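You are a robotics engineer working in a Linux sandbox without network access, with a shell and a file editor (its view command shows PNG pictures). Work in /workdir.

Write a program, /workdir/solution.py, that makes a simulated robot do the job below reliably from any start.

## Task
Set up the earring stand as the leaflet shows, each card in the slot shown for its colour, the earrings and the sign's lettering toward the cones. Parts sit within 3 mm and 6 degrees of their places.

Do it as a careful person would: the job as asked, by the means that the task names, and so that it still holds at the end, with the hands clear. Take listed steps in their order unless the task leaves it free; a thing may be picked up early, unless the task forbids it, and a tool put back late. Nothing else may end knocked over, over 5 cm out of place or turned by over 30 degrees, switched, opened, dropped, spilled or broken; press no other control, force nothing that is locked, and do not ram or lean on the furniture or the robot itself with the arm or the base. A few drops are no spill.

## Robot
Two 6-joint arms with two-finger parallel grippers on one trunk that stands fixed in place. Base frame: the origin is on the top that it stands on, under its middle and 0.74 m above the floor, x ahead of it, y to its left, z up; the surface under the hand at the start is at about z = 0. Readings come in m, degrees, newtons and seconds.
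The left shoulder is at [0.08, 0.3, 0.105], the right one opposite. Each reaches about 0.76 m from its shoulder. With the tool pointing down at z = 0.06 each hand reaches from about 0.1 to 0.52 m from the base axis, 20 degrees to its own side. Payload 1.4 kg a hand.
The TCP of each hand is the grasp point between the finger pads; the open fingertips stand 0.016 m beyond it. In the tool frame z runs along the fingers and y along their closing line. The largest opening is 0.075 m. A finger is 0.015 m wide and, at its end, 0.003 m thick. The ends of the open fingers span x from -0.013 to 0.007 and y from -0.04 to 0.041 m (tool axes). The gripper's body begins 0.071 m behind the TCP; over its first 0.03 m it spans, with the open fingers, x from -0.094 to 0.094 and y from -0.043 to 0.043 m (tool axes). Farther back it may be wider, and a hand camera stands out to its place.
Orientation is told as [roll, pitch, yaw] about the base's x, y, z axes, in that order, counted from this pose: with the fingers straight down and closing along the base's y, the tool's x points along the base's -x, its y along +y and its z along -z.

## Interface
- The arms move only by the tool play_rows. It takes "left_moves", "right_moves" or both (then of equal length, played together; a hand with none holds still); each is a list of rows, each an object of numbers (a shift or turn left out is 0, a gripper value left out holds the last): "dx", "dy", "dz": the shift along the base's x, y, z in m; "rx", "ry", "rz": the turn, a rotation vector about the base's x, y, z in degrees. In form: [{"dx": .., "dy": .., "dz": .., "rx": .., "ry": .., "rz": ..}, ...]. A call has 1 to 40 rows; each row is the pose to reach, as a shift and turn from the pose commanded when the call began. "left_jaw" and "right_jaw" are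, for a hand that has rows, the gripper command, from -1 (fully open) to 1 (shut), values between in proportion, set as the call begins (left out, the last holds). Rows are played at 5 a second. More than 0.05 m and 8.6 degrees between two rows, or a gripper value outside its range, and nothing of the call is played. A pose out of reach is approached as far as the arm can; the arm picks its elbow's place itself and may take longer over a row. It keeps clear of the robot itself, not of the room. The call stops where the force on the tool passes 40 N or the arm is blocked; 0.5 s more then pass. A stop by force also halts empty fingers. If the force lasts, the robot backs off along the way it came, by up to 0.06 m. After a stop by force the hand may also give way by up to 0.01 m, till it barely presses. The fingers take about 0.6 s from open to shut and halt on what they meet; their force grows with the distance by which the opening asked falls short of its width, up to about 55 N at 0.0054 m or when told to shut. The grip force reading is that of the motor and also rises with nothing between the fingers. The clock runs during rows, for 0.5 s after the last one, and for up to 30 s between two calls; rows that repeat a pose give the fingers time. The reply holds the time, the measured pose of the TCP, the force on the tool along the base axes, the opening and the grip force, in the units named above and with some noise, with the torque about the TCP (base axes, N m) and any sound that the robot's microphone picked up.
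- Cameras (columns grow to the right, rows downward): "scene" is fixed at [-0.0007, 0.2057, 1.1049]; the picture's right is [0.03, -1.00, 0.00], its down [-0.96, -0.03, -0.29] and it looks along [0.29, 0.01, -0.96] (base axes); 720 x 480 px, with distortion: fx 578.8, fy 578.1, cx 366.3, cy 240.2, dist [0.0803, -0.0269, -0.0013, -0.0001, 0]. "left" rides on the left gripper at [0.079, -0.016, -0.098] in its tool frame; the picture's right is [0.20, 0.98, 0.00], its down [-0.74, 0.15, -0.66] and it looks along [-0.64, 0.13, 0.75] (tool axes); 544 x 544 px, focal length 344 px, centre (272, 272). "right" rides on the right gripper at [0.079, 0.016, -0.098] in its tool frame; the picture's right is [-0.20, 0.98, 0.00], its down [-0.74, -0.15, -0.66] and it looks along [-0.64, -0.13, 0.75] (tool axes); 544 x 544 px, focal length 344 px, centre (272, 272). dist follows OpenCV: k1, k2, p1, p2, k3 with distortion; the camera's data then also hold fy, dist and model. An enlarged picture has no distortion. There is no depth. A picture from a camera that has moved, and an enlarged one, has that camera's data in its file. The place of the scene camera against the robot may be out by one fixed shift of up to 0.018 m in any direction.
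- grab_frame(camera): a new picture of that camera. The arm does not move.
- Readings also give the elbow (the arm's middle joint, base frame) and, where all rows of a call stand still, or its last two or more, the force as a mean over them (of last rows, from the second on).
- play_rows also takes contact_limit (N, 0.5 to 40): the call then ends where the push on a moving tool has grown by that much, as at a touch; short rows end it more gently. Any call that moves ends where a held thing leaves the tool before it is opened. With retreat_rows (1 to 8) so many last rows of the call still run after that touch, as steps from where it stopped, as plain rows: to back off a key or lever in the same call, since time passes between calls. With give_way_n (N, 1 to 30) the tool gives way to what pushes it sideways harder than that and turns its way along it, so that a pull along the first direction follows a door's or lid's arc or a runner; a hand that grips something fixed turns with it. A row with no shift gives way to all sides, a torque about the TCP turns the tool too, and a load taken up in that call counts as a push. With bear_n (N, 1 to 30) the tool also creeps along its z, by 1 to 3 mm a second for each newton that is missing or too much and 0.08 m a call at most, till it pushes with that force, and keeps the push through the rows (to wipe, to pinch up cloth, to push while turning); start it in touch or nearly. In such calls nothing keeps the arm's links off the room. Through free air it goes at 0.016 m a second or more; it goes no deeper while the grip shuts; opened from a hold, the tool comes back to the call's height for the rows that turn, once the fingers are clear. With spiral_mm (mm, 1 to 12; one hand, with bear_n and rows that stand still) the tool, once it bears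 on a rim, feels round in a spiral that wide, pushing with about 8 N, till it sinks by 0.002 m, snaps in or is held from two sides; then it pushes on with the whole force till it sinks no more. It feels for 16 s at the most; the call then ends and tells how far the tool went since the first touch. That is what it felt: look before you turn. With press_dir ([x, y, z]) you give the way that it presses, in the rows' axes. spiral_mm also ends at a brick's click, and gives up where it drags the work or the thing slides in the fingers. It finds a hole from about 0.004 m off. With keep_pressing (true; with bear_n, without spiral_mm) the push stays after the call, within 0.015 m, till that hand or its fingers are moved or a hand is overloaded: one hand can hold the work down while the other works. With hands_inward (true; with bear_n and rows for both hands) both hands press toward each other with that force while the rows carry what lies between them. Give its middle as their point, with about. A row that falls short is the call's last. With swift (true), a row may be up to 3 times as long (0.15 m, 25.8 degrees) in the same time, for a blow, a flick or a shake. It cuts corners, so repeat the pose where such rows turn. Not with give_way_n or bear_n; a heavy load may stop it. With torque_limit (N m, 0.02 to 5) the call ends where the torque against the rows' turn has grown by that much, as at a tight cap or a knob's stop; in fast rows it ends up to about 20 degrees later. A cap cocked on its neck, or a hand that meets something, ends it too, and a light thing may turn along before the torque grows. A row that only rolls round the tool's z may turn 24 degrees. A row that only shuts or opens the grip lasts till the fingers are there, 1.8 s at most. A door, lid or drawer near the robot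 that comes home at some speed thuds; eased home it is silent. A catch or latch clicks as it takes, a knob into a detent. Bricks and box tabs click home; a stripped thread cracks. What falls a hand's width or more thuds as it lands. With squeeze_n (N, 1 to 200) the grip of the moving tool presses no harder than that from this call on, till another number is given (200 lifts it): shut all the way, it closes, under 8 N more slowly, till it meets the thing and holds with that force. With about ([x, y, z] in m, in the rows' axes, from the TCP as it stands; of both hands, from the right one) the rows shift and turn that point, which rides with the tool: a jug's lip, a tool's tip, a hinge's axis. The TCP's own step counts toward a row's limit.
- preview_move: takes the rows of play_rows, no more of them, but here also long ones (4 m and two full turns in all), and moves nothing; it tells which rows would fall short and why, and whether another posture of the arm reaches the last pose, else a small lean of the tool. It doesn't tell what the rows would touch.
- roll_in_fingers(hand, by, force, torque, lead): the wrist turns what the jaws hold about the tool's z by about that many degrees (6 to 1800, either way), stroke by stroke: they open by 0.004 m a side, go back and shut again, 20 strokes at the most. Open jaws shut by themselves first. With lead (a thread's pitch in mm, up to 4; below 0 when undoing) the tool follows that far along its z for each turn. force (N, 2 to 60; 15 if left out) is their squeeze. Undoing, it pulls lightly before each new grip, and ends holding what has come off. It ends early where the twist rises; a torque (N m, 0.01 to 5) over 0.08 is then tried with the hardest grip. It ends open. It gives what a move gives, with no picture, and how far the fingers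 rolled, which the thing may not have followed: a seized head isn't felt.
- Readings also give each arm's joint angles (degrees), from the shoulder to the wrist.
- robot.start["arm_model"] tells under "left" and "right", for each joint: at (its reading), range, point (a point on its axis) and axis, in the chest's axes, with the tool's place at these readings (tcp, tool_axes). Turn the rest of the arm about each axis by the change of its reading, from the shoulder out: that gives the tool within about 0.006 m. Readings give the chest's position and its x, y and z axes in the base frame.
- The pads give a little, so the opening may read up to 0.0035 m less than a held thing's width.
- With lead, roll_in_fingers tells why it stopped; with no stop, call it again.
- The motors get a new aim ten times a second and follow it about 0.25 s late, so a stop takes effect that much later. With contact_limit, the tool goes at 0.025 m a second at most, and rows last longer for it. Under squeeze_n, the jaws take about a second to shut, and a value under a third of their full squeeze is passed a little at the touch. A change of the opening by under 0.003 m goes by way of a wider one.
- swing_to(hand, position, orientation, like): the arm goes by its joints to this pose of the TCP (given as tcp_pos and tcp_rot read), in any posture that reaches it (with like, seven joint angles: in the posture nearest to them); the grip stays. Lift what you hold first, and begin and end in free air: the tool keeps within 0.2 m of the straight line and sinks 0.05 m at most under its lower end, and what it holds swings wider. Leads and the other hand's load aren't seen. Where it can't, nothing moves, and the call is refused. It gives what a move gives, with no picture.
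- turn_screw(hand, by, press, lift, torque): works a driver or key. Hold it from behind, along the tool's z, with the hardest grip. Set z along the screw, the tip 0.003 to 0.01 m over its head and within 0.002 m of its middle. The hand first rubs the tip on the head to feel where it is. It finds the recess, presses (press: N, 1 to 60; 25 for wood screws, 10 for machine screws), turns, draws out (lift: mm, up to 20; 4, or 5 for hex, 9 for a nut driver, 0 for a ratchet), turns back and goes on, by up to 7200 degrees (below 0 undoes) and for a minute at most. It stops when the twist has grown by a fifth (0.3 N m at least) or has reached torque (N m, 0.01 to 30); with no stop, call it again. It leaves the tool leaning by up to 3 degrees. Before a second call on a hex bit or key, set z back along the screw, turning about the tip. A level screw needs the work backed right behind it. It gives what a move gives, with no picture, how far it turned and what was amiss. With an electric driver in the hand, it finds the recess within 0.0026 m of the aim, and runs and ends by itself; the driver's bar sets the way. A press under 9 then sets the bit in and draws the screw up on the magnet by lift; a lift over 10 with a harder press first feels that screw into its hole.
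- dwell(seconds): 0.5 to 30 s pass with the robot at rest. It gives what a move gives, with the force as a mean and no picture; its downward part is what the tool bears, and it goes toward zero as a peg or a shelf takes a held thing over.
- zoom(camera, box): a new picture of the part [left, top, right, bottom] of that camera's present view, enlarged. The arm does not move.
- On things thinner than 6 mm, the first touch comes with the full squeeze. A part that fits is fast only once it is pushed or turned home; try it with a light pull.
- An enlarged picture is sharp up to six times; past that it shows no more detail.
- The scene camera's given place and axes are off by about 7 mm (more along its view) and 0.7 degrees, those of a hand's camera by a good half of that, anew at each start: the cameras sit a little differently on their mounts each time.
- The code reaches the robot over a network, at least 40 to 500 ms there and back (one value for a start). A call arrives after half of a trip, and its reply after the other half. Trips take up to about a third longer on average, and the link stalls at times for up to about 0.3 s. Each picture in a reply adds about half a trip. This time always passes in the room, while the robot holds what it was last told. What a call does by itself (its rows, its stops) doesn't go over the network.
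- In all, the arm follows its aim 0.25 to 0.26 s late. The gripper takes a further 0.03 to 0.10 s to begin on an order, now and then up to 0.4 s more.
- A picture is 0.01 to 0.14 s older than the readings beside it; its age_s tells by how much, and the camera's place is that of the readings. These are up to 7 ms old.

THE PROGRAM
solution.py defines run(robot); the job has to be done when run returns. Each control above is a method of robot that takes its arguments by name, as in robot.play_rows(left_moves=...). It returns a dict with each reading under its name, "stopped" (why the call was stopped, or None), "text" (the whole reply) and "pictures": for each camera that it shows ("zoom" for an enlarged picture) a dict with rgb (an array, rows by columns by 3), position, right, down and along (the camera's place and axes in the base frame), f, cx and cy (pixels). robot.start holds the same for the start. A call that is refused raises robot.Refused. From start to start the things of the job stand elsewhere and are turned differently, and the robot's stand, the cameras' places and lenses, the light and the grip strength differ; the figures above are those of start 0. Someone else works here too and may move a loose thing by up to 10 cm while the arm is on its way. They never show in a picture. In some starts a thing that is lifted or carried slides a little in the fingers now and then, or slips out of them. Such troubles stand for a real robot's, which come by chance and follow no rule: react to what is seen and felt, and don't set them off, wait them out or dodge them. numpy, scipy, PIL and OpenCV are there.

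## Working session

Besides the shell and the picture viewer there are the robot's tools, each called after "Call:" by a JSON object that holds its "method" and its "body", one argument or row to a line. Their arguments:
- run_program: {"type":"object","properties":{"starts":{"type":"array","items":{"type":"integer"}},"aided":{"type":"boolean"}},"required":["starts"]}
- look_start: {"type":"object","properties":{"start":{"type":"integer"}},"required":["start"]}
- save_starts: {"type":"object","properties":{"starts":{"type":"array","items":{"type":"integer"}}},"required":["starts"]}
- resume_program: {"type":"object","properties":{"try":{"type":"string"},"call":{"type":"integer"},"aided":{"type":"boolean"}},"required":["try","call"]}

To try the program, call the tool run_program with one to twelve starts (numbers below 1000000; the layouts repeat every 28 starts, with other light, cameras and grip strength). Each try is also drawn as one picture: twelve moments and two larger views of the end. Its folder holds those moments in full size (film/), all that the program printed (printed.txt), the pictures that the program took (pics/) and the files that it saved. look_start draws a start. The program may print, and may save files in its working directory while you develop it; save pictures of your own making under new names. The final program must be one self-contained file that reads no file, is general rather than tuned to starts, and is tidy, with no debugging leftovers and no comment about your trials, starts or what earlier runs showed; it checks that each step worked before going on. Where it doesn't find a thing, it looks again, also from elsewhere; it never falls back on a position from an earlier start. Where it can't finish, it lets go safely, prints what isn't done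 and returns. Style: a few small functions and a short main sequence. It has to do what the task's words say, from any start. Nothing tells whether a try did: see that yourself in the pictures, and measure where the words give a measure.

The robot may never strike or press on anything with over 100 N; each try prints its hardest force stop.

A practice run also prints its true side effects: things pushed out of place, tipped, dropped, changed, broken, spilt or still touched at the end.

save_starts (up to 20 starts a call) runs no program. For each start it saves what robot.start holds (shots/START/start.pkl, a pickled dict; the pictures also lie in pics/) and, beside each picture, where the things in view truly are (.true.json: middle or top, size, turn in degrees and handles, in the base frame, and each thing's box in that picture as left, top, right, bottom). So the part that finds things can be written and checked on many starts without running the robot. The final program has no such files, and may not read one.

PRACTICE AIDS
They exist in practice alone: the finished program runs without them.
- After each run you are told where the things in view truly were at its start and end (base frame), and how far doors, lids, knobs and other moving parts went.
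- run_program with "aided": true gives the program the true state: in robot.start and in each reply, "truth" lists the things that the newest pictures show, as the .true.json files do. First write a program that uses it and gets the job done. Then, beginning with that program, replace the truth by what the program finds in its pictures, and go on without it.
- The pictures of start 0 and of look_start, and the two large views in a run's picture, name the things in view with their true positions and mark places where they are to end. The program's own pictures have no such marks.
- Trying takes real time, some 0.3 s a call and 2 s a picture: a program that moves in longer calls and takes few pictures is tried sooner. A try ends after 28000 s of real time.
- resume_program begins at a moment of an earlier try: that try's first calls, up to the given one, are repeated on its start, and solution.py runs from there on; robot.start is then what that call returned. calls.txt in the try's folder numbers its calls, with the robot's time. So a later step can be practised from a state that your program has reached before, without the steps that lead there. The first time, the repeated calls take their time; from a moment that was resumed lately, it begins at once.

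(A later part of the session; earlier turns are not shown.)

```bash
cd /workdir/src; cat p1_geometry.py p2_kit.py p3_world.py
```

```text
"""Sets up the earring stand.

A Kalman filter holds the poses of all things and the errors of the arms and cameras; it is fed by
matching the things' edges in pictures. Each part is found, picked up, passed to the other hand
where needed, felt into its seat and checked there.
Lengths are in m and angles in degrees, except that shapes and spreads are written in mm.
"""
from collections import namedtuple

import cv2
import numpy as np
from scipy.linalg import block_diag
from scipy.sparse.csgraph import dijkstra
from scipy.spatial import ConvexHull
from scipy.spatial.distance import cdist
from scipy.spatial.transform import Rotation

MM, RAD = 1e-3, np.pi / 180
UNITS = np.array([MM, MM, MM, RAD, RAD, RAD])
EYE = np.eye(4)
inv, norm = np.linalg.inv, np.linalg.norm
rng = np.random.default_rng(0)


class Trouble(Exception):
    """A step didn't go as planned."""


# ---------------------------------------------------------------- geometry

def shift(x=0, y=0, z=0):
    x, y, z = np.broadcast_arrays(x, y, z)
    T = np.zeros(x.shape + (4, 4)) + EYE
    T[..., 0, 3], T[..., 1, 3], T[..., 2, 3] = x, y, z
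    return T


def rot(axis, degrees):
    angle = np.asarray(degrees, float) * RAD
    i, j = {"x": (1, 2), "y": (2, 0), "z": (0, 1)}[axis]
    T = np.zeros(angle.shape + (4, 4)) + EYE
    T[..., i, i] = T[..., j, j] = np.cos(angle)
    T[..., j, i], T[..., i, j] = np.sin(angle), -np.sin(angle)
    return T


def twist(v):
    """The pose given by a shift and a rotation vector in radians."""
    T = shift(v[..., 0], v[..., 1], v[..., 2])
    T[..., :3, :3] = Rotation.from_rotvec(v[..., 3:]).as_matrix()
    return T


def change(A, B):
    """The shift and rotation vector, in the outer axes, that lead from pose A to pose B."""
    turn = Rotation.from_matrix(B[..., :3, :3] @ np.swapaxes(A[..., :3, :3], -1, -2))
    return np.concatenate([B[..., :3, 3] - A[..., :3, 3], turn.as_rotvec()], -1)


def changed(A, v):
    """Pose A after a change as above."""
    return shift(*A[:3, 3]) @ twist(v) @ shift(*-A[:3, 3]) @ A


def apply(T, points):
    return points @ np.swapaxes(T[..., :3, :3], -1, -2) + T[..., None, :3, 3]


def adjoint(T):
    """Carries a small motion from the axes of T to the outer axes."""
    R = T[:3, :3]
    return np.block([[R, np.cross(T[:3, 3], R.T).T], [0 * R, R]])


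def box(xs, ys, zs):
    return np.array([(x, y, z) for x in xs for y in ys for z in zs], float)


def span(middle, width):
    return middle - width / 2, middle + width / 2


def lathe(profile, x=0, y=0, sides=16):
    angles = np.arange(sides) * 2 * np.pi / sides
    return np.array([(x + r * np.cos(a), y + r * np.sin(a), z) for r, z in profile for a in angles])


def carve(block, *cuts):
    """The boxes that are left of a block when the cuts are taken out."""
    pieces = [np.array(block, float)]
    for cut in np.array(cuts, float):
        rest = []
        for piece in pieces:
            if (piece[:, 0] >= cut[:, 1]).any() or (piece[:, 1] <= cut[:, 0]).any():
                rest.append(piece)
                continue
            for axis in (2, 1, 0):
                for end in (0, 1):
                    if (cut[axis, end] - piece[axis, end]) * (1 - 2 * end) > 0:
                        rest.append(piece.copy())
                        rest[-1][axis, 1 - end] = piece[axis, end] = cut[axis, end]
        pieces = rest
    return [box(*piece) for piece in pieces]


class Shape:
    """A union of convex pieces, given as (colour, pieces); those without colour are only rough."""

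    def __init__(self, *groups):
        planes, colours, edges, corners, self.starts = [], [], [], [], []
        for colour, pieces in groups:
            for points in pieces:
                points = np.array(points, float) * MM
                hull = ConvexHull(points)
                faces, normals = np.unique(hull.equations.round(6) + 0.0, axis=0), hull.equations[:, :3]
                self.starts.append(len(planes))
                planes += list(faces)
                colours += [colour or (np.nan,) * 3] * len(faces)
                corners += list(points)
                edges += [[*points[np.delete(hull.simplices[i], k)], normals[i], normals[j]]
                          for (i, k), j in np.ndenumerate(hull.neighbors)
                          if colour and j > i and normals[i] @ normals[j] < 0.9999]
        self.planes, self.colours = np.array(planes, np.float32), np.array(colours, float)
        self.edges, self.corners = np.reshape(edges, (-1, 4, 3)), np.array(corners)
        self.piece = np.searchsorted(self.starts, np.arange(len(planes)), "right") - 1
        self.low, self.high = self.corners.min(0), self.corners.max(0)
        self.middle, self.colour = (self.low + self.high) / 2, groups[0][0]

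    def distance(self, points):
        """A lower bound of each point's distance from the shape; below 0 inside."""
        heights = self.planes[:, :3] @ points.T.astype(np.float32) + self.planes[:, 3:]
        return np.maximum.reduceat(heights, self.starts).min(0)

    def filling(self, step):
        """Points that fill the shape, about a step apart."""
        grid = box(*[np.linspace(a, b, int((b - a) / step) + 2) for a, b in zip(self.low, self.high)])
        points = np.vstack([self.corners, grid[self.distance(grid) < 1e-5]])
        return points[np.unique((points / step * 2).round(), axis=0, return_index=True)[1]]

    def cast(self, origin, rays):
        """How far each ray goes till it meets the shape, and the face that it meets."""
        depth, face = np.full(len(rays), np.inf), np.zeros(len(rays), int)
        with np.errstate(all="ignore"):
            a, b = (self.low - origin) / rays, (self.high - origin) / rays
            near = np.maximum(np.minimum(a, b).max(1), 0) <= np.maximum(a, b).min(1)
            if near.any():
                slope = self.planes[:, :3] @ rays[near].T.astype(np.float32) + np.float32(1e-12)
                hit = -(self.planes @ np.r_[origin, 1]).astype(np.float32)[:, None] / slope
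                front = np.where(slope < 0, hit, -np.inf)
                enter = np.maximum.reduceat(front, self.starts)
                leave = np.minimum.reduceat(np.where(slope > 0, hit, np.inf), self.starts)
                enter[(enter > leave) | (enter < 0)] = np.inf
                depth[near] = enter.min(0)
                face[near] = np.where(self.piece[:, None] == enter.argmin(0), front, -np.inf).argmax(0)
        return depth, face


# ---------------------------------------------------------------- the kit

SLATE, OAK, BEECH, WALNUT = (70, 75, 82), (215, 175, 115), (235, 195, 135), (125, 88, 72)
TEAK, NAVY, BRASS, CHALK = (175, 122, 82), (45, 50, 75), (200, 160, 50), (225, 222, 212)
GREY, BLACK = (145, 150, 160), (55, 55, 55)
CARD_COLOURS = {"yellow": (220, 190, 40), "blue": (40, 85, 165), "orange": (230, 115, 45), "black": (45, 45, 45),
                "red": (175, 45, 45), "white": (235, 232, 222), "green": (50, 125, 60), "pink": (235, 150, 190)}
ALL = (-999, 999)
CARD_X, SIDE_X, PEG_X = (-84, -28, 28, 84), (-120, 120), (-56, 56)
TOP = 2.5

PLINTH = Shape((SLATE, carve((span(0, 280), span(0, 184), (TOP, 22)),
                             *[(span(x, 7.4), span(20, 91.4), (7, 22)) for x in SIDE_X])),
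               (BRASS, [lathe([(3, 22), (3, 36)], x, -66, 12) for x in PEG_X]))
SIDE = Shape((OAK, carve((span(0, 6), span(0, 122), (0, 185)),
                         (ALL, (-61, 35.3), (90, 185)), (ALL, (-61, -14.5), (40, 185)),
                         (ALL, span(10, 23.4), (82, 185)), (ALL, span(-38, 23.4), (32, 185)),
                         (ALL, span(48, 5.4), (165.5, 185))) + [box(span(0, 6), span(-2.5, 90), (-15, 0))]))
RAIL = Shape((WALNUT, carve((span(0, 270), span(0, 22), (0, 26)),
                            *[(span(x, 7.4), ALL, (0, 7)) for x in SIDE_X],
                            *[(span(x, 51.4), span(0, 4.8), (14, 26)) for x in CARD_X])))
SIGN = Shape((NAVY, carve((span(0, 270), span(0, 4), (0, 48)), *[(span(x, 7.4), ALL, (0, 8)) for x in SIDE_X])))
CONE = Shape((CHALK, [lathe([(14, 0), (14, 15), (4, 54)], sides=20)]))
CARDS = {name: Shape((colour, [box(span(0, 48), span(0, 1.5), (0, 64))]),
                     (None, [np.vstack([box(span(x, 8), (-8, -0.75), (17, 34)), box(span(x, 2), (-3, -0.75), [46])])
                             for x in (-10, 10)]))
         for name, colour in CARD_COLOURS.items()}
PART_BOARD = Shape((BEECH, [box(span(0, 290), span(0, 260), (TOP, 9))]),
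                   (TEAK, [box(span(0, 280), span(109, 28), (9, 27))]
                    + [box(span(0, 140), span(y, 9.5), (9, 21.5)) for y in (31.75, 46.25)]))
CARD_BOARD = Shape((BEECH, [box(span(0, 260), span(0, 260), (TOP, 9))]),
                   *[(TEAK, carve((span(0, 241), span(y, 22), (9, 23)),
                                  *[(span(x, 50.5), span(y, 3.8), (12, 23)) for x in CARD_X])) for y in (-5, 75)])
LEAFLET = Shape((CHALK, [[(x, y + t, z) for x in (-220, 220) for y, z in ((-70, 0), (70, 266)) for t in (0, 3)]]))
TABLE = Shape((GREY, [box((-300, 1000), (-1200, 1200), (-30, TOP))]))


# ---------------------------------------------------------------- what is known

class Belief:
    """The small errors of all poses, with their covariance."""

    def __init__(self):
        self.x, self.cov = np.zeros(0), np.zeros((0, 0))

    def add(self, spread):
        self.x = np.r_[self.x, np.zeros(len(spread))]
        self.cov = block_diag(self.cov, np.diag(np.square(spread)))
        return slice(len(self.x) - len(spread), len(self.x))

    def fade(self, block, keep, spread):
        """Keeps a share of what is known about a block, and adds new doubt to it."""
        self.x[block] *= keep
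        self.cov[block] *= keep
        self.cov[:, block] *= keep
        self.cov[block, block] += np.diag(np.square(spread))

    def root(self):
        values, vectors = np.linalg.eigh(self.cov)
        return (vectors * np.sqrt(abs(values)))[:, values > 1e-12]


class Thing:
    """Something whose pose is known, more or less, against a parent: another thing, an arm or the room."""

    def __init__(self, belief, name, shape=None):
        self.belief, self.name, self.shape = belief, name, shape
        self.block = belief.add(np.zeros(6))
        self.parent = self.pivot = self.rest = None
        self.seen = False

    def put(self, parent, pivot, spread, rest=EYE):
        """Its pose becomes parent, pivot, an error of that spread, rest."""
        self.parent, self.pivot, self.rest, self.seen = parent, pivot, rest, False
        self.belief.fade(self.block, 0, spread * UNITS)
        return self

    def doubt(self, spread):
        self.belief.fade(self.block, 1, spread * UNITS)

    def frame(self):
        return (self.parent.pose() if self.parent else EYE) @ self.pivot

    def pose(self):
        return self.frame() @ twist(self.belief.x[self.block]) @ self.rest

    def motion(self):
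        """How the thing moves in the room with each of the belief's errors."""
        M = self.parent.motion() if self.parent else np.zeros((6, len(self.belief.x)))
        M[:, self.block] += adjoint(self.frame() @ shift(*self.belief.x[self.block][:3]))
        return M


DOWN = np.diag([-1.0, 1, -1, 1])
UPPER_ARM, FOREARM, WRIST, TOOL = 0.264, 0.2523, 0.074, shift(0.044, 0, 0.1662)
JOINT_AXES = (2, 1, 1, 1, 0, 2)
JOINT_LOW, JOINT_HIGH = np.array([-148, -88, 2, -88, -88, -118]), np.array([148, 118, 175, 88, 88, 118])
MASSES = ((1, (0, 0, 0.13), 1.3), (2, (0.13, 0, 0), 0.9), (3, (0, 0, -0.04), 0.7), (5, (0, 0, -0.07), 0.9))
USUAL_SAG, PLAY, FULL_OPENING = np.array([0, 0.1, 0.1, 0.5, 0.6, 0.3]), 0.1, 0.075
BLADE = ((15.3, -5, 6.2, 2.5), (-13, -27.1, 7.1, 7), (-51, -54.4, 8.3, 21.5))


def finger_shape(sign):
    cuts = [box((back, front), (0, sign * thick), [z]) for z, back, front, thick in BLADE]
    return Shape((BLACK, [np.vstack(cuts[:2]), np.vstack(cuts[1:])]),
                 (None, [box((-97, 10), (-sign * 4, sign * 27), (-46, -88)), box((-97, 10), (0, -sign * 42), (-55, -88))]))


def hand_spheres(side):
    """Rows of x, y, z, radius and the share of the opening by which each moves, in the tool's axes."""
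    blade = ((14.5, -7, 3), (10, -11, 3.6), (5, -16, 4.2), (-1, -21, 5), (-8, -27, 6), (-16, -34, 8.5),
             (-25, -45, 12.5), (-36, -60, 17), (-48, -90, 23), (-60, -96, 25))
    fingers = [(x, sign * t / 2, z, t / 2, sign * 500) for sign in (1, -1) for z, back, t in blade
               for x in np.linspace(back + t / 2, 7 - t / 2, int((7 - back - t) / max(t, 9)) + 2)]
    body = [(x, y, -78, 15, 0) for x in np.linspace(-83, -4, 4) for y in np.linspace(-32, 32, 4)]
    camera = [(88, -16 * side, -107, 22, 0)] + [(x, -side * (x + 44) / 8, x / 9 - 121, 9, 0) for x in range(-5, 75, 13)]
    motor = [(-80, 0, -98, 19, 0)] + [(-44, 0, z, 34, 0) for z in (-105, -135, -166)]
    return np.array(fingers + body + camera + motor) * MM


LINK_SPHERES = ((0, (-20, 0, -60), 52), (0, (0, 0, 0), 55), (1, (0, 0, 70), 40), (1, (0, 0, 125), 40),
                (1, (0, 0, 185), 42), (2, (0, 0, 0), 58), (2, (55, 0, 25), 52), (2, (110, 0, 14), 40),
                (2, (160, 0, 9), 40), (2, (210, 0, 4), 40), (3, (0, 0, 0), 48), (3, (45, 0, -45), 38), (3, (60, 0, -74), 38))


def joint_frames(side, q):
    """The frames after each of the six joints of an ideal arm, and that of its tool."""
    steps = (shift(0.06, 0.3 * side, 0.105) @ rot("z", q[..., 0]), shift(0.02) @ rot("y", q[..., 1]),
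             shift(z=UPPER_ARM) @ rot("y", q[..., 2] - 103.76), shift(FOREARM) @ rot("y", q[..., 3] - 76.24),
             shift(z=-WRIST) @ rot("x", q[..., 4]), rot("z", q[..., 5]), DOWN @ TOOL)
    frames = [steps[0]]
    for step in steps[1:]:
        frames.append(frames[-1] @ step)
    return frames


def joint_angles(side, T):
    """The joint angles of an ideal arm for tool poses T; NaN where it can't reach."""
    wrist = (T @ inv(TOOL))[..., :3, 3] - [0.06, 0.3 * side, 0.105]
    heading = np.arctan2(wrist[..., 1], wrist[..., 0]) / RAD
    M = rot("z", -heading) @ T @ DOWN
    pitch = np.arctan2(M[..., 0, 2], M[..., 2, 2])
    out = np.hypot(wrist[..., 0], wrist[..., 1]) - 0.02 + WRIST * np.sin(pitch)
    up = wrist[..., 2] + WRIST * np.cos(pitch)
    cos = (out ** 2 + up ** 2 - UPPER_ARM ** 2 - FOREARM ** 2) / (2 * UPPER_ARM * FOREARM)
    bend = np.arccos(np.where(abs(cos) <= 1, cos, np.nan))
    shoulder = (np.arctan2(out, up) - np.arctan2(FOREARM * np.sin(bend), UPPER_ARM + FOREARM * np.cos(bend))) / RAD
    elbow = bend / RAD + 13.76
    return np.stack([heading, shoulder, elbow, pitch / RAD + 180 - shoulder - elbow,
                     -np.arcsin(np.clip(M[..., 1, 2], -1, 1)) / RAD, np.arctan2(M[..., 1, 0], M[..., 1, 1]) / RAD], -1)


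def joint_room(q):
    """How many degrees each posture keeps from the joints' ends."""
    return np.nan_to_num(np.minimum(q - JOINT_LOW, JOINT_HIGH - q).min(-1), nan=-99)


def weight_torques(side, q):
    frames = joint_frames(side, q)
    torques = np.zeros(q.shape)
    for link, place, mass in MASSES:
        point = (frames[link] @ np.r_[place, 1])[..., :3]
        for joint, F in enumerate(frames[:link + 1]):
            lever, axis = point - F[..., :3, 3], F[..., :3, JOINT_AXES[joint]]
            torques[..., joint] += 9.81 * mass * (lever[..., 0] * axis[..., 1] - lever[..., 1] * axis[..., 0])
    return torques


def camera_pose(picture):
    T = shift(*picture["position"])
    T[:3, :3] = Rotation.from_matrix(np.transpose([picture[k] for k in ("right", "down", "along")])).as_matrix()
    return T


class Arm:
    """An arm as its motors read it (q), and what is known of the errors of these readings."""

    def __init__(self, belief, name, start):
        self.belief, self.name, self.side = belief, name, 1 if name == "left" else -1
        self.base = Thing(belief, name).put(None, shift(0.06, 0.3 * self.side, 0), (7, 7, 4, 0.7, 0.7, 0.7),
                                            shift(-0.06, -0.3 * self.side, 0))
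        self.zero = belief.add(np.array([1, 1, 1.5, 2, 2, 2]) * RAD)
        self.sag = belief.add(np.array([0, 0.1, 0.1, 0.4, 0.4, 0.4]) * RAD)
        self.play = belief.add(np.full(6, 0.1 * RAD))
        self.wander = belief.add(np.full(6, 0.1 * RAD))
        self.fingers = [Thing(belief, "finger", finger_shape(sign)).put(self, EYE, np.zeros(6)) for sign in (1, -1)]
        self.hand = hand_spheres(self.side)
        self.q, self.slack, self.load = None, np.zeros(6), None
        self.friction, self.bias, self.barred = np.array([0.2, 0.25, 0.25, 0.2, 0.2, 0.1]), np.zeros(6), []
        self.read(start)
        self.aim = self.reading
        self.camera = Thing(belief, name).put(self, inv(self.reading) @ camera_pose(start["pictures"][name]),
                                              (2.5, 3, 5, 0.3, 0.3, 0.3))

    def read(self, reply):
        roll, pitch, yaw = reply[self.name + "_tcp_rot"]
        self.reading = shift(*reply[self.name + "_tcp_pos"]) @ rot("z", yaw) @ rot("y", pitch) @ rot("x", roll) @ DOWN
        self.opening = reply[self.name + "_opening"]
        for sign, finger in zip((1, -1), self.fingers):
            finger.pivot = shift(y=sign * self.opening / 2)
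        q = joint_angles(self.side, self.reading)
        moved = q - (q if self.q is None else self.q)
        keep = np.exp(-norm(moved) / 25)
        self.belief.fade(self.wander, keep, np.full(6, 0.1 * RAD * np.sqrt(1 - keep ** 2)))
        self.q, self.slack = q, np.clip(self.slack + moved / PLAY, -1, 1)
        self.torques, self.memo = weight_torques(self.side, q), (None, None)

    def errors(self, torques):
        """By how many degrees the joints truly lie off their readings."""
        x = self.belief.x / RAD
        return x[self.zero] + (USUAL_SAG + x[self.sag]) * torques + x[self.play] * self.slack + x[self.wander]

    def frames(self, q=None):
        """The true frames of joints and tool at readings q, or now."""
        if q is not None:
            return list(self.base.pose() @ joint_frames(self.side, q + self.errors(weight_torques(self.side, q))))
        if self.memo[0] != self.belief.x.tobytes():
            self.memo = self.belief.x.tobytes(), self.frames(self.q)
        return self.memo[1]

    def pose(self):
        return self.frames()[-1]

    def solve(self, T):
        """The readings at which the tool truly is at poses T."""
        q = joint_angles(self.side, inv(self.base.pose()) @ T)
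        return q - self.errors(weight_torques(self.side, q - self.errors(self.torques)))

    def motion(self):
        M = self.base.motion()
        turns = np.transpose([adjoint(F)[:, 3 + axis] for F, axis in zip(self.frames(), JOINT_AXES)])
        M[:, self.zero] = M[:, self.wander] = turns
        M[:, self.sag], M[:, self.play] = turns * self.torques, turns * self.slack
        return M

    def hand_points(self, opening):
        return self.hand[:, :3] + np.multiply.outer(opening, self.hand[:, 4:] * [0, 1, 0])

    def spheres(self, q=None, opening=None, load=None):
        """Middles and radii of spheres that cover the links, the hand and a load of points in the tool's axes."""
        frames, load = self.frames(q), np.zeros((0, 3)) if load is None else load
        middles = [apply(frames[link], np.array([place]) * MM) for link, place, _ in LINK_SPHERES]
        middles += [apply(frames[-1], points) for points in (self.hand_points(self.opening if opening is None else opening), load)]
        return np.concatenate(middles, -2), np.r_[[radius * MM for *_, radius in LINK_SPHERES], self.hand[:, 3], np.zeros(len(load))]
```

```bash
cd /workdir/src; cat p4_vision.py p5_plan.py
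```

```text
# ---------------------------------------------------------------- seeing

Edges = namedtuple("Edges", "points pixels normals owners")
GOOD_MATCH = 0.55


class View:
    """A picture, with the camera that took it and the things that may show in it."""

    def __init__(self, picture, camera, things, arms):
        self.image, self.camera = picture["rgb"].astype(np.float32), camera
        self.f, self.centre = picture["f"], np.array([picture["cx"], picture["cy"]]) - 0.5
        self.size, self.things, self.arms = np.array(self.image.shape[1::-1]), things, arms

    def project(self, points):
        return self.f * points[..., :2] / np.maximum(points[..., 2:], 1e-3) + self.centre

    def rays(self, pixels):
        return np.c_[(pixels - self.centre) / self.f, np.ones(len(pixels))]

    def inside(self, pixels, rim=0):
        return ((pixels >= rim) & (pixels < self.size - 1 - rim)).all(-1)

    def scene(self):
        """Each thing that has a place, with its pose in the camera's axes."""
        back = inv(self.camera.pose())
        return {thing: back @ thing.pose() for thing in self.things if thing.pivot is not None}

    def render(self, scene, pixels):
        """The depth, colour and surface normal to expect at these pixels."""
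        rays, up = self.rays(pixels), self.camera.pose()[2, :3]
        depth, colour, normal = np.full(len(rays), np.inf), np.full(rays.shape, np.nan), np.zeros(rays.shape)
        for thing, T in scene.items():
            far, face = thing.shape.cast(-T[:3, 3] @ T[:3, :3], rays @ T[:3, :3])
            k = far < depth
            depth[k], colour[k] = far[k], thing.shape.colours[face[k]]
            normal[k] = thing.shape.planes[face[k], :3] @ T[:3, :3].T
        return depth, colour * (0.72 + 0.28 * normal @ up)[:, None], normal


def sample(image, pixels):
    flat = pixels.reshape(-1, pixels.shape[-2], 2).astype(np.float32)
    values = cv2.remap(image, flat, None, cv2.INTER_LINEAR, borderMode=cv2.BORDER_REPLICATE)
    return values.reshape(pixels.shape[:-1] + image.shape[2:])


def behind_arms(camera, arms, points, berth=0.003):
    """Which points of the room an arm hides from a camera."""
    eye = camera.pose()[:3, 3]
    far = norm(points - eye, axis=1)
    hidden = np.zeros(len(points), bool)
    for arm in arms:
        middles, radii = arm.spheres()
        k = radii > (0.035 if arm is camera.parent else 0.008)
        along = (points - eye) @ (middles[k] - eye).T / far[:, None]
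        aside = ((middles[k] - eye) ** 2).sum(1) - along ** 2
        hidden |= ((aside < (radii[k] + berth) ** 2) & (along > 0) & (along < far[:, None])).any(1)
    return hidden


def outline(view, scene, things, step=7):
    """Points on those edges of the things that should show in the picture."""
    points, directions, owners = [], [], []
    for index, thing in enumerate(things):
        T, edges = scene[thing], thing.shape.edges
        first, second = [((inv(T)[:3, 3] - edges[:, 0]) * edges[:, k]).sum(1) > 0 for k in (2, 3)]
        edges = edges[np.where((edges[:, 2] * edges[:, 3]).sum(1) < 0.8, first | second, first != second)]
        a, b = apply(T, edges[:, 0]), apply(T, edges[:, 1])
        counts = norm(b - a, axis=1) * view.f / np.maximum((a + b)[:, 2] / 2, 0.1) / step
        counts = (counts + np.arange(len(counts)) * 0.618 % 1).astype(int)
        k = np.repeat(np.arange(len(counts)), counts)
        share = (np.arange(len(k)) - (np.cumsum(counts) - counts)[k] + 0.5) / counts[k]
        points.append(a[k] + share[:, None] * (b - a)[k])
        directions.append((b - a)[k])
        owners.append(np.full(len(k), index))
    P, D, owners = np.vstack(points), np.vstack(directions), np.concatenate(owners)
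    normals = (D[:, :2] * P[:, 2:] - P[:, :2] * D[:, 2:])[:, ::-1] * [1, -1]
    edges = Edges(P, view.project(P), normals / (norm(normals, axis=1, keepdims=True) + 1e-12), owners)
    edges = some(edges, (P[:, 2] > 0.02) & view.inside(edges.pixels, 3))
    depth, colour, normal = [np.split(v, 2) for v in view.render(scene, astride(edges, 0.05))]
    with np.errstate(invalid="ignore"):
        shows = (abs(depth[0] - depth[1]) > MM) | ((normal[0] * normal[1]).sum(1) < 0.8)
        shows |= abs(colour[0] - colour[1]).sum(1) > 30
    edges = some(edges, shows & (abs(np.minimum(*depth) - edges.points[:, 2]) < MM))
    return some(edges, ~behind_arms(view.camera, view.arms, apply(view.camera.pose(), edges.points)))


def some(edges, which):
    return Edges(*[column[which] for column in edges])


def astride(edges, pixels):
    return np.vstack([edges.pixels + pixels * edges.normals, edges.pixels - pixels * edges.normals])


def contrast(view, scene, edges, pixels):
    """The step in log colour to expect across each edge point."""
    a, b = np.split(np.log(view.render(scene, astride(edges, pixels))[1] + 15), 2)
    return np.nan_to_num(a - b)


def sensitivity(view, things, edges, root):
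    """How each edge point moves and turns, and its edge shifts in the picture, with the belief's modes."""
    back, own = adjoint(inv(view.camera.pose())), view.camera.motion()
    motion = np.array([back @ (thing.motion() - own) @ root for thing in things])[edges.owners]
    P = edges.points
    across = np.c_[edges.normals, -(edges.normals * P[:, :2]).sum(1) / P[:, 2]] * view.f / P[:, 2:]
    return motion, np.einsum("nk,nkm->nm", np.c_[across, np.cross(P, across)], motion)


def agreement(seen, expected):
    """How well steps in log colour agree with the expected ones, from about 0 to 1."""
    size = norm(expected, axis=-1)
    sure = np.clip(size / 0.5 - 0.3, 0, 1)
    strength = np.sqrt(np.einsum("...k,...k", seen, seen))
    along = np.einsum("...nk,nk->...n", seen, (expected / (size[:, None] + 1e-9)).astype(np.float32))
    return sure * np.maximum(along, -0.05) / (strength + 0.15 + 0.2 * size) + (1 - sure) * 0.4 * strength / (strength + 0.2)


def coarse_fit(view, scene, things, edges, root):
    """The mix of the belief's modes that lays the edges best on the picture, by annealed random search."""
    edges = some(edges, rng.permutation(len(edges.points))[:240])
    motion, slopes = sensitivity(view, things, edges, root)
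    _, spread, modes = np.linalg.svd(slopes / np.sqrt(len(slopes)), full_matrices=False)
    if spread[0] < 0.8:
        return np.zeros(root.shape[1])
    count = min(9, (spread > 0.4).sum())
    spread, modes = spread[:count], modes[:count]
    motion = np.moveaxis(motion @ modes.T, -1, 0)
    moves = (motion[..., :3] + np.cross(motion[..., 3:], edges.points)).astype(np.float32)
    turns, points = motion[..., 3:].astype(np.float32), edges.points.astype(np.float32)
    width = np.clip(norm(spread) / 3, 1.5, 9)
    trials = rng.normal(size=(int(np.clip(40 * norm(spread) ** 1.5, 300, 2500)), count))
    trials[0] = 0
    while True:
        expected = contrast(view, scene, edges, width)
        image = np.log(cv2.GaussianBlur(view.image, (0, 0), 0.4 * width) + 15)
        for _ in range(2):
            move, turn = [np.tensordot(trials.astype(np.float32), part, 1) for part in (moves, turns)]
            pixels = view.project(points + move + np.cross(turn, move) / 2)
            steps = sample(image, pixels + width * edges.normals) - sample(image, pixels - width * edges.normals)
            score = np.where(view.inside(pixels), agreement(steps, expected), 0.15).mean(1) - 0.003 * (trials ** 2).sum(1)
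            best = trials[np.argsort(-score)[:30]]
            noise = rng.normal(size=(400, count)) / np.sqrt(2 + (spread / (0.7 * width)) ** 2)
            trials = np.vstack([best, best[(rng.random(400) ** 2 * 30).astype(int)] + noise])
        if width <= 1.5:
            return best[0] @ modes
        width = max(1.5, width * 0.6)


def measure(view, edges, expected, reach):
    """How far from each edge point, along its normal, the picture has such an edge, and how plainly."""
    places = np.arange(-reach - 1.5, reach + 1.6, 0.5)
    line = edges.pixels + places[:, None, None] * edges.normals
    profile = sum(sample(view.image, line + aside * edges.normals[:, ::-1] * [1, -1]) for aside in (-2, 0, 2)) / 3
    steps, places = (profile[4:] - profile[:-4]) / (profile.mean(0) + 15), places[2:-2]
    size = norm(expected, axis=1)
    steps = np.where(size > 0.4, np.einsum("tnk,nk->tn", steps, expected) / (size + 1e-9), norm(steps, axis=2))
    peaks = np.where((steps[1:-1] >= steps[2:]) & (steps[1:-1] > steps[:-2]), steps[1:-1], 0)
    k = (peaks * np.exp(-(places[1:-1, None] / reach) ** 2)).argmax(0)
    each = np.arange(len(k))
    a, b, c = steps[k, each], steps[k + 1, each], steps[k + 2, each]
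    weights = np.clip((peaks[k, each] - 0.04) / 0.2, 0, 1)
    return np.where(weights > 0, places[k + 1] + 0.25 * (c - a) / np.maximum(2 * b - a - c, 1e-6), 0), weights


def align(view, things):
    """Corrects the belief by the things' edges. Tells of each thing that should show how well it matched."""
    belief = view.camera.belief
    before, root, scene = belief.x.copy(), belief.root(), view.scene()
    edges = outline(view, scene, things)
    if len(edges.points) < 10:
        return {}
    mix = coarse_fit(view, scene, things, edges, root)
    for reach in (3, 2):
        belief.x = before + root @ mix
        scene = view.scene()
        edges = outline(view, scene, things)
        if len(edges.points) < 10:
            belief.x = before
            return {}
        expected = contrast(view, scene, edges, 1.5)
        offsets, weights = measure(view, edges, expected, reach)
        slopes = sensitivity(view, things, edges, root)[1]
        offsets += slopes @ mix
        counts = np.bincount(edges.owners, minlength=len(things))
        trust = weights / (0.3 + (0.25 * MM * view.f / edges.points[:, 2]) ** 2) / (1 + counts[edges.owners] / 60)
        for width in (2, 1.2, 0.8, 0.6):
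            weighted = slopes.T * trust / (1 + ((offsets - slopes @ mix) / width) ** 2) ** 2
            mix = np.linalg.solve(weighted @ slopes + np.eye(len(mix)), weighted @ offsets)
    plain = np.clip(norm(expected, axis=1) / 0.5, 0.2, 1)
    tolerance = np.maximum(1, 0.4 * MM * view.f / edges.points[:, 2])
    found = (weights > 0.2) & (abs(offsets - slopes @ mix) < tolerance)
    due, met = [np.bincount(edges.owners, w, len(things)) for w in (plain, plain * found)]
    match = met / (due + 1e-9)
    weighted = weighted * ((match > GOOD_MATCH) & (due >= 8))[edges.owners]
    gain = inv(weighted @ slopes + np.eye(len(mix)))
    belief.x, belief.cov = before + root @ gain @ weighted @ offsets, root @ gain @ root.T
    return {thing: match[i] for i, thing in enumerate(things) if due[i] >= 8}


# ---------------------------------------------------------------- planning

Grip = namedtuple("Grip", "pose width cost")
LINKS = len(LINK_SPHERES)
JOINT_REACH = np.array([0.35, 0.35, 0.3, 0.22, 0.17, 0.1]) * RAD
BERTH, OPEN, FAR = 0.014, 0.022, 0.04
REACHES = np.cumsum(np.linspace(0.003, 0.009, 16))


def gauge(bench, arm, load=None, skip=()):
    """A function that tells for postures how far the arm, with a load of points in the tool's axes, keeps from all else."""
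    things = [(thing.shape, inv(thing.pose()).astype(np.float32)) for thing in bench.placed()
              if thing.parent is not arm and thing not in skip]
    others, widths = bench.other(arm).spheres()

    def clearance(q, opening=None):
        middles, radii = arm.spheres(q, opening, load)
        middles, radii = middles.astype(np.float32), radii.astype(np.float32)
        gaps = (norm(middles[:, LINKS:, None] - middles[:, None, :6], axis=-1) - radii[LINKS:, None] - radii[:6]).min((1, 2))
        points, sizes = middles[:, 2:].reshape(-1, 3), np.tile(radii[2:], len(q))
        rows, owners = np.ascontiguousarray(points.T), np.arange(len(points)) // (len(radii) - 2)
        gaps = np.minimum.reduce([gaps.clip(None, FAR + 0.016) - 0.016] + [norm((q - posture) * JOINT_REACH, axis=1) / 2 - 0.005 for posture in arm.barred])
        for shape, back in things:
            local = back[:3, :3] @ rows + back[:3, 3:]
            outside = np.maximum(np.float32(shape.low[:, None]) - local, local - np.float32(shape.high[:, None])).max(0)
            near = np.flatnonzero((outside - sizes).reshape(len(q), -1) < gaps[:, None])
            if len(near):
                np.minimum.at(gaps, owners[near], shape.distance(local[:, near].T) - sizes[near])
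        if bench.other(arm) not in skip:
            near = np.flatnonzero((cdist(points, others[:LINKS]).min(1) < 0.16) | (norm(points - others[LINKS:].mean(0), axis=1) < 0.25))
            np.minimum.at(gaps, owners[near], (cdist(points[near], others) - widths).min(1) - sizes[near])
        return gaps

    return clearance


def lazy_route(costs, verify, patience):
    """The cheapest chain from node 0 to node 1, where verify gives a link's true cost once it is needed."""
    verified = set()
    for _ in range(patience):
        before = dijkstra(costs, indices=0, return_predecessors=True)[1]
        if before[1] < 0:
            return None
        chain = [1]
        while chain[0]:
            chain.insert(0, before[chain[0]])
        links = [link for link in zip(chain, chain[1:]) if link not in verified]
        if not links:
            return chain
        for link in links:
            costs[link] = verify(*link)
            verified.add(link)
    return None


def straight(a, b):
    """Postures on the way between two, a few millimetres apart."""
    return np.linspace(a, b, int(norm((b - a) * JOINT_REACH) / 0.007) + 2)


def random_postures(count):
    return rng.uniform([-110, -75, 30, -70, -75, -112], [110, 60, 165, 85, 75, 112], (count, 6))


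def exits(clearance, arm, q, count=40):
    """Short ways from a posture out into the open, with their costs; they are made of straight moves of the tool."""
    gap = clearance(q[None])[0]
    ways = [(0, q[None], gap, min(gap - 0.001, 0.7 * gap, BERTH))]
    for stage in range(4):
        if stage and sum(way[2] > OPEN for way in ways) > 2:
            break
        for cost, path, gap, floor in sorted(ways, key=lambda way: way[0] - 30 * way[2])[:3]:
            T, moves = arm.frames(path[-1])[-1], rng.normal(size=(count, 6)) * rng.random((count, 1)) * [1, 1, 1, 3, 3, 3]
            share = rng.random(count)
            moves[:5], share[:5] = 0, np.linspace(0, 1, 5)
            moves[:, :3] += np.outer(share, [0, 0, 1]) - np.outer(1 - share, T[:3, 2])
            moves /= norm(moves * [1, 1, 1, 0.1, 0.1, 0.1], axis=1, keepdims=True)
            steps = (moves[:, None] * REACHES[:, None]).reshape(-1, 6)
            lines = arm.solve(shift(*T[:3, 3]) @ twist(steps) @ shift(*-T[:3, 3]) @ T)
            gaps, k = np.full(len(lines), -1.0), joint_room(lines) > min(1, joint_room(q))
            gaps[k] = clearance(lines[k])
            for line, row in zip(lines.reshape(count, -1, 6), gaps.reshape(count, -1)):
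                free = np.logical_and.accumulate(row >= np.maximum(floor, 0.5 * np.maximum.accumulate(row.clip(None, OPEN))))
                lengths = norm(np.diff(np.vstack([path[-1:], line[free]]), axis=0) * JOINT_REACH, axis=1)
                costs = cost + np.cumsum(lengths * hardship(row[free]))
                if free.any() and lengths.max() < 0.05:
                    end = np.argmin(costs - 30 * row[free].clip(None, OPEN + 0.001))
                    ways.append((costs[end], np.vstack([path, line[:end + 1]]), row[end], max(floor, 0.5 * min(row[end], OPEN))))
    return [way[:3] for way in sorted(ways, key=lambda way: way[0] - 30 * min(way[2], OPEN))[:25]]


def hardship(gaps):
    return 0.06 / (np.maximum(gaps, 0) + 0.003)


def load_points(arm):
    return arm.load and apply(inv(arm.pose()) @ arm.load.pose(), arm.load.kind.filling)


def find_path(bench, arm, goal):
    """Postures from the present one to the goal that keep clear of everything, and their clearances."""
    clearance = gauge(bench, arm, load_points(arm))
    direct = straight(arm.q, goal)
    gaps = clearance(direct)
    if gaps[-1] < -0.001:
        raise Trouble("the goal is blocked")
    if gaps.min() > 0.025 or len(direct) < 14 and gaps.min() > gaps[[0, -1]].min() - 0.0007:
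        return direct, gaps
    ways = [exits(clearance, arm, q) for q in (arm.q, goal)]
    doors = ways[0] + ways[1]

    def verify(i, j):
        if i == 0 or j == 1:
            return costs[i, j]
        way = straight(nodes[i], nodes[j])
        needed = np.minimum(0.8 * room[[i, j]] + 0.2 * cdist(way * JOINT_REACH, scaled[[i, j]]), BERTH).min(1)
        for k in (slice(len(way) % 5, None, 5), slice(None))[len(way) < 12:]:
            gaps = clearance(way[k])
            if (gaps < needed[k]).any():
                away = norm(scaled - way[k][np.argmin(gaps - needed[k])] * JOINT_REACH, axis=1)
                costs[:] += 0.4 * np.exp((lengths - away - away[:, None]) / 0.012)
                return np.inf
        return lengths[i, j] * hardship(gaps).mean() + 0.01

    for count in (50, 200):
        blend = arm.q + rng.random((2 * count, 1)) * (goal - arm.q)
        blend += rng.random((2 * count, 1)) * (random_postures(2 * count) * [0, 1, 1, 1, 1, 1] + blend * [1, 0, 0, 0, 0, 0] - blend)
        raised = arm.solve(shift(z=np.linspace(0.03, 0.2, 8))[:, None] @ arm.frames(np.array([way[0][1][-1] for way in ways]))[-1])
        nodes = np.vstack([raised.reshape(-1, 6), blend, random_postures(count)])
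        nodes = nodes[joint_room(nodes) > 1]
        nodes = np.vstack([arm.q, goal, *[door[1][-1] for door in doors], nodes[clearance(nodes) > OPEN]])
        scaled, room = nodes * JOINT_REACH, clearance(nodes)
        lengths = cdist(scaled, scaled)
        costs = lengths * (1.5 + lengths) + lengths.clip(0, 0.1) * (hardship(room) + hardship(room)[:, None]) + 0.01
        costs[:2], costs[:, :2] = np.inf, np.inf
        costs[0, 2:2 + len(ways[0])] = [door[0] + 0.001 for door in ways[0]]
        costs[2 + len(ways[0]):2 + len(doors), 1] = [door[0] + 0.001 for door in ways[1]]
        chain = lazy_route(costs, verify, 6 * count)
        if chain:
            path = np.vstack([doors[chain[1] - 2][1]] + [straight(nodes[i], nodes[j])[1:] for i, j in zip(chain[1:], chain[2:-1])]
                             + [doors[chain[-2] - 2][1][-2::-1]])
            return path, clearance(path)
    raise Trouble("no free way was found")


def grips(shape, *groups):
    """All ways to hold a shape, from groups of (closing axis, width, cost, points to close on)."""
    turns = (rot("y", np.arange(0, 360, 15))[:, None] @ rot("z", [0, 180]) @ DOWN).reshape(-1, 4, 4)
    hand, found = hand_spheres(1), []
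    for axes, width, cost, points in groups:
        spheres = hand[:, :3] + hand[:, 4:] * [0, (width + 3) * MM, 0]
        for point in np.array(points) * MM:
            poses = shift(*point) @ axes @ turns
            gaps = shape.distance(apply(poses, spheres).reshape(-1, 3)).reshape(len(poses), -1) - hand[:, 3]
            found += [(pose, width * MM, cost + 8 * norm(point - shape.middle)) for pose in poses[gaps.min(1) > MM]]
    return Grip(*map(np.array, zip(*found)))


def pose_costs(bench, arm, part, grip, poses, rise):
    """How awkward it is to hold the part at these poses by these grips and to raise it from there."""
    tools = poses @ grip.pose
    q = arm.solve(np.array([tools, shift(z=rise) @ tools, tools @ shift(z=-0.04)]))
    room = np.minimum(joint_room(q), np.nan_to_num(q[..., 2]) - 22)
    costs = np.where(room[:2].min(0) > 2, np.clip(12 - room[:2].min(0), 0, None) / 4 + (room[2] < 2), np.inf)
    clearance = gauge(bench, arm, skip=(part, bench.other(arm)))
    for which, weight in ((0, 1), (1, 0.5), (2, 0.5)):
        k = np.flatnonzero(np.isfinite(costs) & (room[which] > 0))
        if len(k):
            gaps = clearance(q[which, k], grip.width[k] + 0.008)
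            costs[k] += weight * np.clip(0.014 - gaps, 0, None) / 0.006
            costs[k[gaps < 0.0015]] += 3 if which == 2 else np.inf
    return costs


def sight_costs(arm, part, grip):
    """How badly the hand's own camera sees the part's mating points with these grips."""
    points = apply(inv(grip.pose @ arm.camera.pivot), part.kind.mates)
    slopes = points[..., :2] / np.maximum(points[..., 2:], 1e-3)
    return 1.5 * ((abs(slopes) > 0.72).any(-1) | (slopes[..., 1] > 0.25)).mean(-1)


def seat_costs(bench, arm, part, grip, seats):
    """For each grip the cost of its best way into one of the seats, and the seat and the part's pose in it."""
    best, choice = np.full(len(grip.pose), np.inf), [None] * len(grip.pose)
    for seat in seats:
        for turn, extra in part.kind.turns:
            k = np.flatnonzero(best > extra)
            costs = extra + pose_costs(bench, arm, part, pick(grip, k), bench.plinth.pose() @ seat.pose @ turn, part.kind.rise)
            for i, cost in zip(k, costs):
                if cost < best[i]:
                    best[i], choice[i] = cost, (seat, turn)
    slant = 1 + grip.pose[:, 2, 2]
    return best + 2 * slant + sight_costs(arm, part, grip), choice


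def pick(grip, which):
    return Grip(*[column[which] for column in grip])


def hands_gap(giver, held, taker, wanted, every=1):
    """The gap between a hand that holds a part and one that comes for it, for each pair of grips."""
    a = apply(held.pose, giver.hand_points(held.width + 0.008))[..., ::every, :]
    b = apply(wanted.pose, taker.hand_points(wanted.width + 0.008))[..., ::every, :]
    radii = giver.hand[::every, 3, None] + taker.hand[::every, 3]
    return np.array([(cdist(b.reshape(-1, 3), one).reshape(len(b), -1, len(one)) - radii.T).min((1, 2)) for one in a])


def meeting(bench, part, giver, held, wanted):
    """A posture in which the giver can pass the part to the other hand's grip, and its cost."""
    taker = bench.other(giver)
    if hands_gap(giver, pick(held, None), taker, pick(wanted, None))[0, 0] < 0.005:
        return None, np.inf
    own, tools = giver.offers
    tools = tools @ inv(held.pose) @ wanted.pose
    k = np.flatnonzero(joint_room(joint_angles(taker.side, tools)) > 5)
    own, tools = own[k], tools[k]
    other, back = taker.solve(tools), taker.solve(tools @ shift(z=-0.045))
    room = np.minimum.reduce([joint_room(own), joint_room(other), joint_room(back), np.nan_to_num(other[:, 2]) - 25])
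    for i in [i for i in np.argsort(-room)[:12] if room[i] > 5]:
        load = apply(inv(held.pose), part.kind.filling)
        skip = part, giver, taker
        (a, ra), (b, rb) = giver.spheres(own[i], held.width), taker.spheres(other[i], wanted.width)
        between = cdist(a, b) - ra[:, None] - rb
        gap = min(between[:LINKS].min(), between[:, :LINKS].min(), (cdist(apply(giver.frames(own[i])[-1], load), b) - rb)[:, :LINKS].min(),
                  gauge(bench, giver, load, skip)(own[[i]], held.width)[0],
                  gauge(bench, taker, None, skip)(np.array([other[i], back[i]]), wanted.width + 0.02).min())
        if gap > 0.02:
            return own[i], max(15 - room[i], 0) / 10 + max(0.02 - between.min(), 0) / 0.02
    return None, np.inf


Step = namedtuple("Step", "arm grip meeting")


def plan_route(bench, part, seats):
    """The grips by which the part gets from where it is into a seat: the steps, the seat and the cost."""
    every, holder = part.kind.grips, part.parent if part.parent in bench.arms else None
    nodes, starts, ends, choices = [], [], [], []
    for arm in bench.arms:
        grip = every
        if arm is holder:
            grip = Grip(*map(np.concatenate, zip(every, pick(Grip(inv(part.pose()) @ arm.pose(), np.array(arm.width), np.array(0)), None))))
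        start = np.full(len(grip.pose), np.inf)
        if arm is holder:
            start[-1] = 0
        elif not holder:
            start = pose_costs(bench, arm, part, grip, part.pose(), part.lift) + grip.cost
        end, choice = seat_costs(bench, arm, part, grip, seats)
        luck = 3 * rng.random(len(start))
        keep = np.unique(np.r_[[np.argmin(start + end)], np.argsort(start + luck)[:50],
                               np.argsort(end + grip.cost + luck)[:50], np.argsort(grip.cost + luck)[:50]])
        nodes.append(pick(grip, keep))
        starts.append(start[keep])
        ends.append(end[keep])
        choices += [choice[i] for i in keep]
    steps = [None, None] + [(arm, pick(grip, i)) for arm, grip in zip(bench.arms, nodes) for i in range(len(grip.pose))]
    costs, split = np.full((len(steps),) * 2, np.inf), 2 + len(starts[0])
    costs[0, 2:], costs[2:, 1] = np.concatenate(starts) + 0.01, np.concatenate(ends) + 0.01
    if (costs[0] + costs[:, 1]).min() > 8:
        passing = np.where(hands_gap(bench.arms[0], nodes[0], bench.arms[1], nodes[1], 4) > 0.008, 7.0, np.inf)
        costs[2:split, split:], costs[split:, 2:split] = passing + nodes[1].cost, passing.T + nodes[0].cost
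    meetings = {}

    def verify(i, j):
        if i == 0 or j == 1:
            return costs[i, j]
        meetings[i, j], extra = meeting(bench, part, steps[i][0], steps[i][1], steps[j][1])
        return costs[i, j] + extra - 1

    chain = lazy_route(costs, verify, 600)
    if not chain:
        return None, None, np.inf
    route = [Step(*steps[j], meetings.get((i, j))) for i, j in zip(chain, chain[1:-1])]
    return route, choices[chain[-2] - 2], sum(costs[link] for link in zip(chain, chain[1:]))
```

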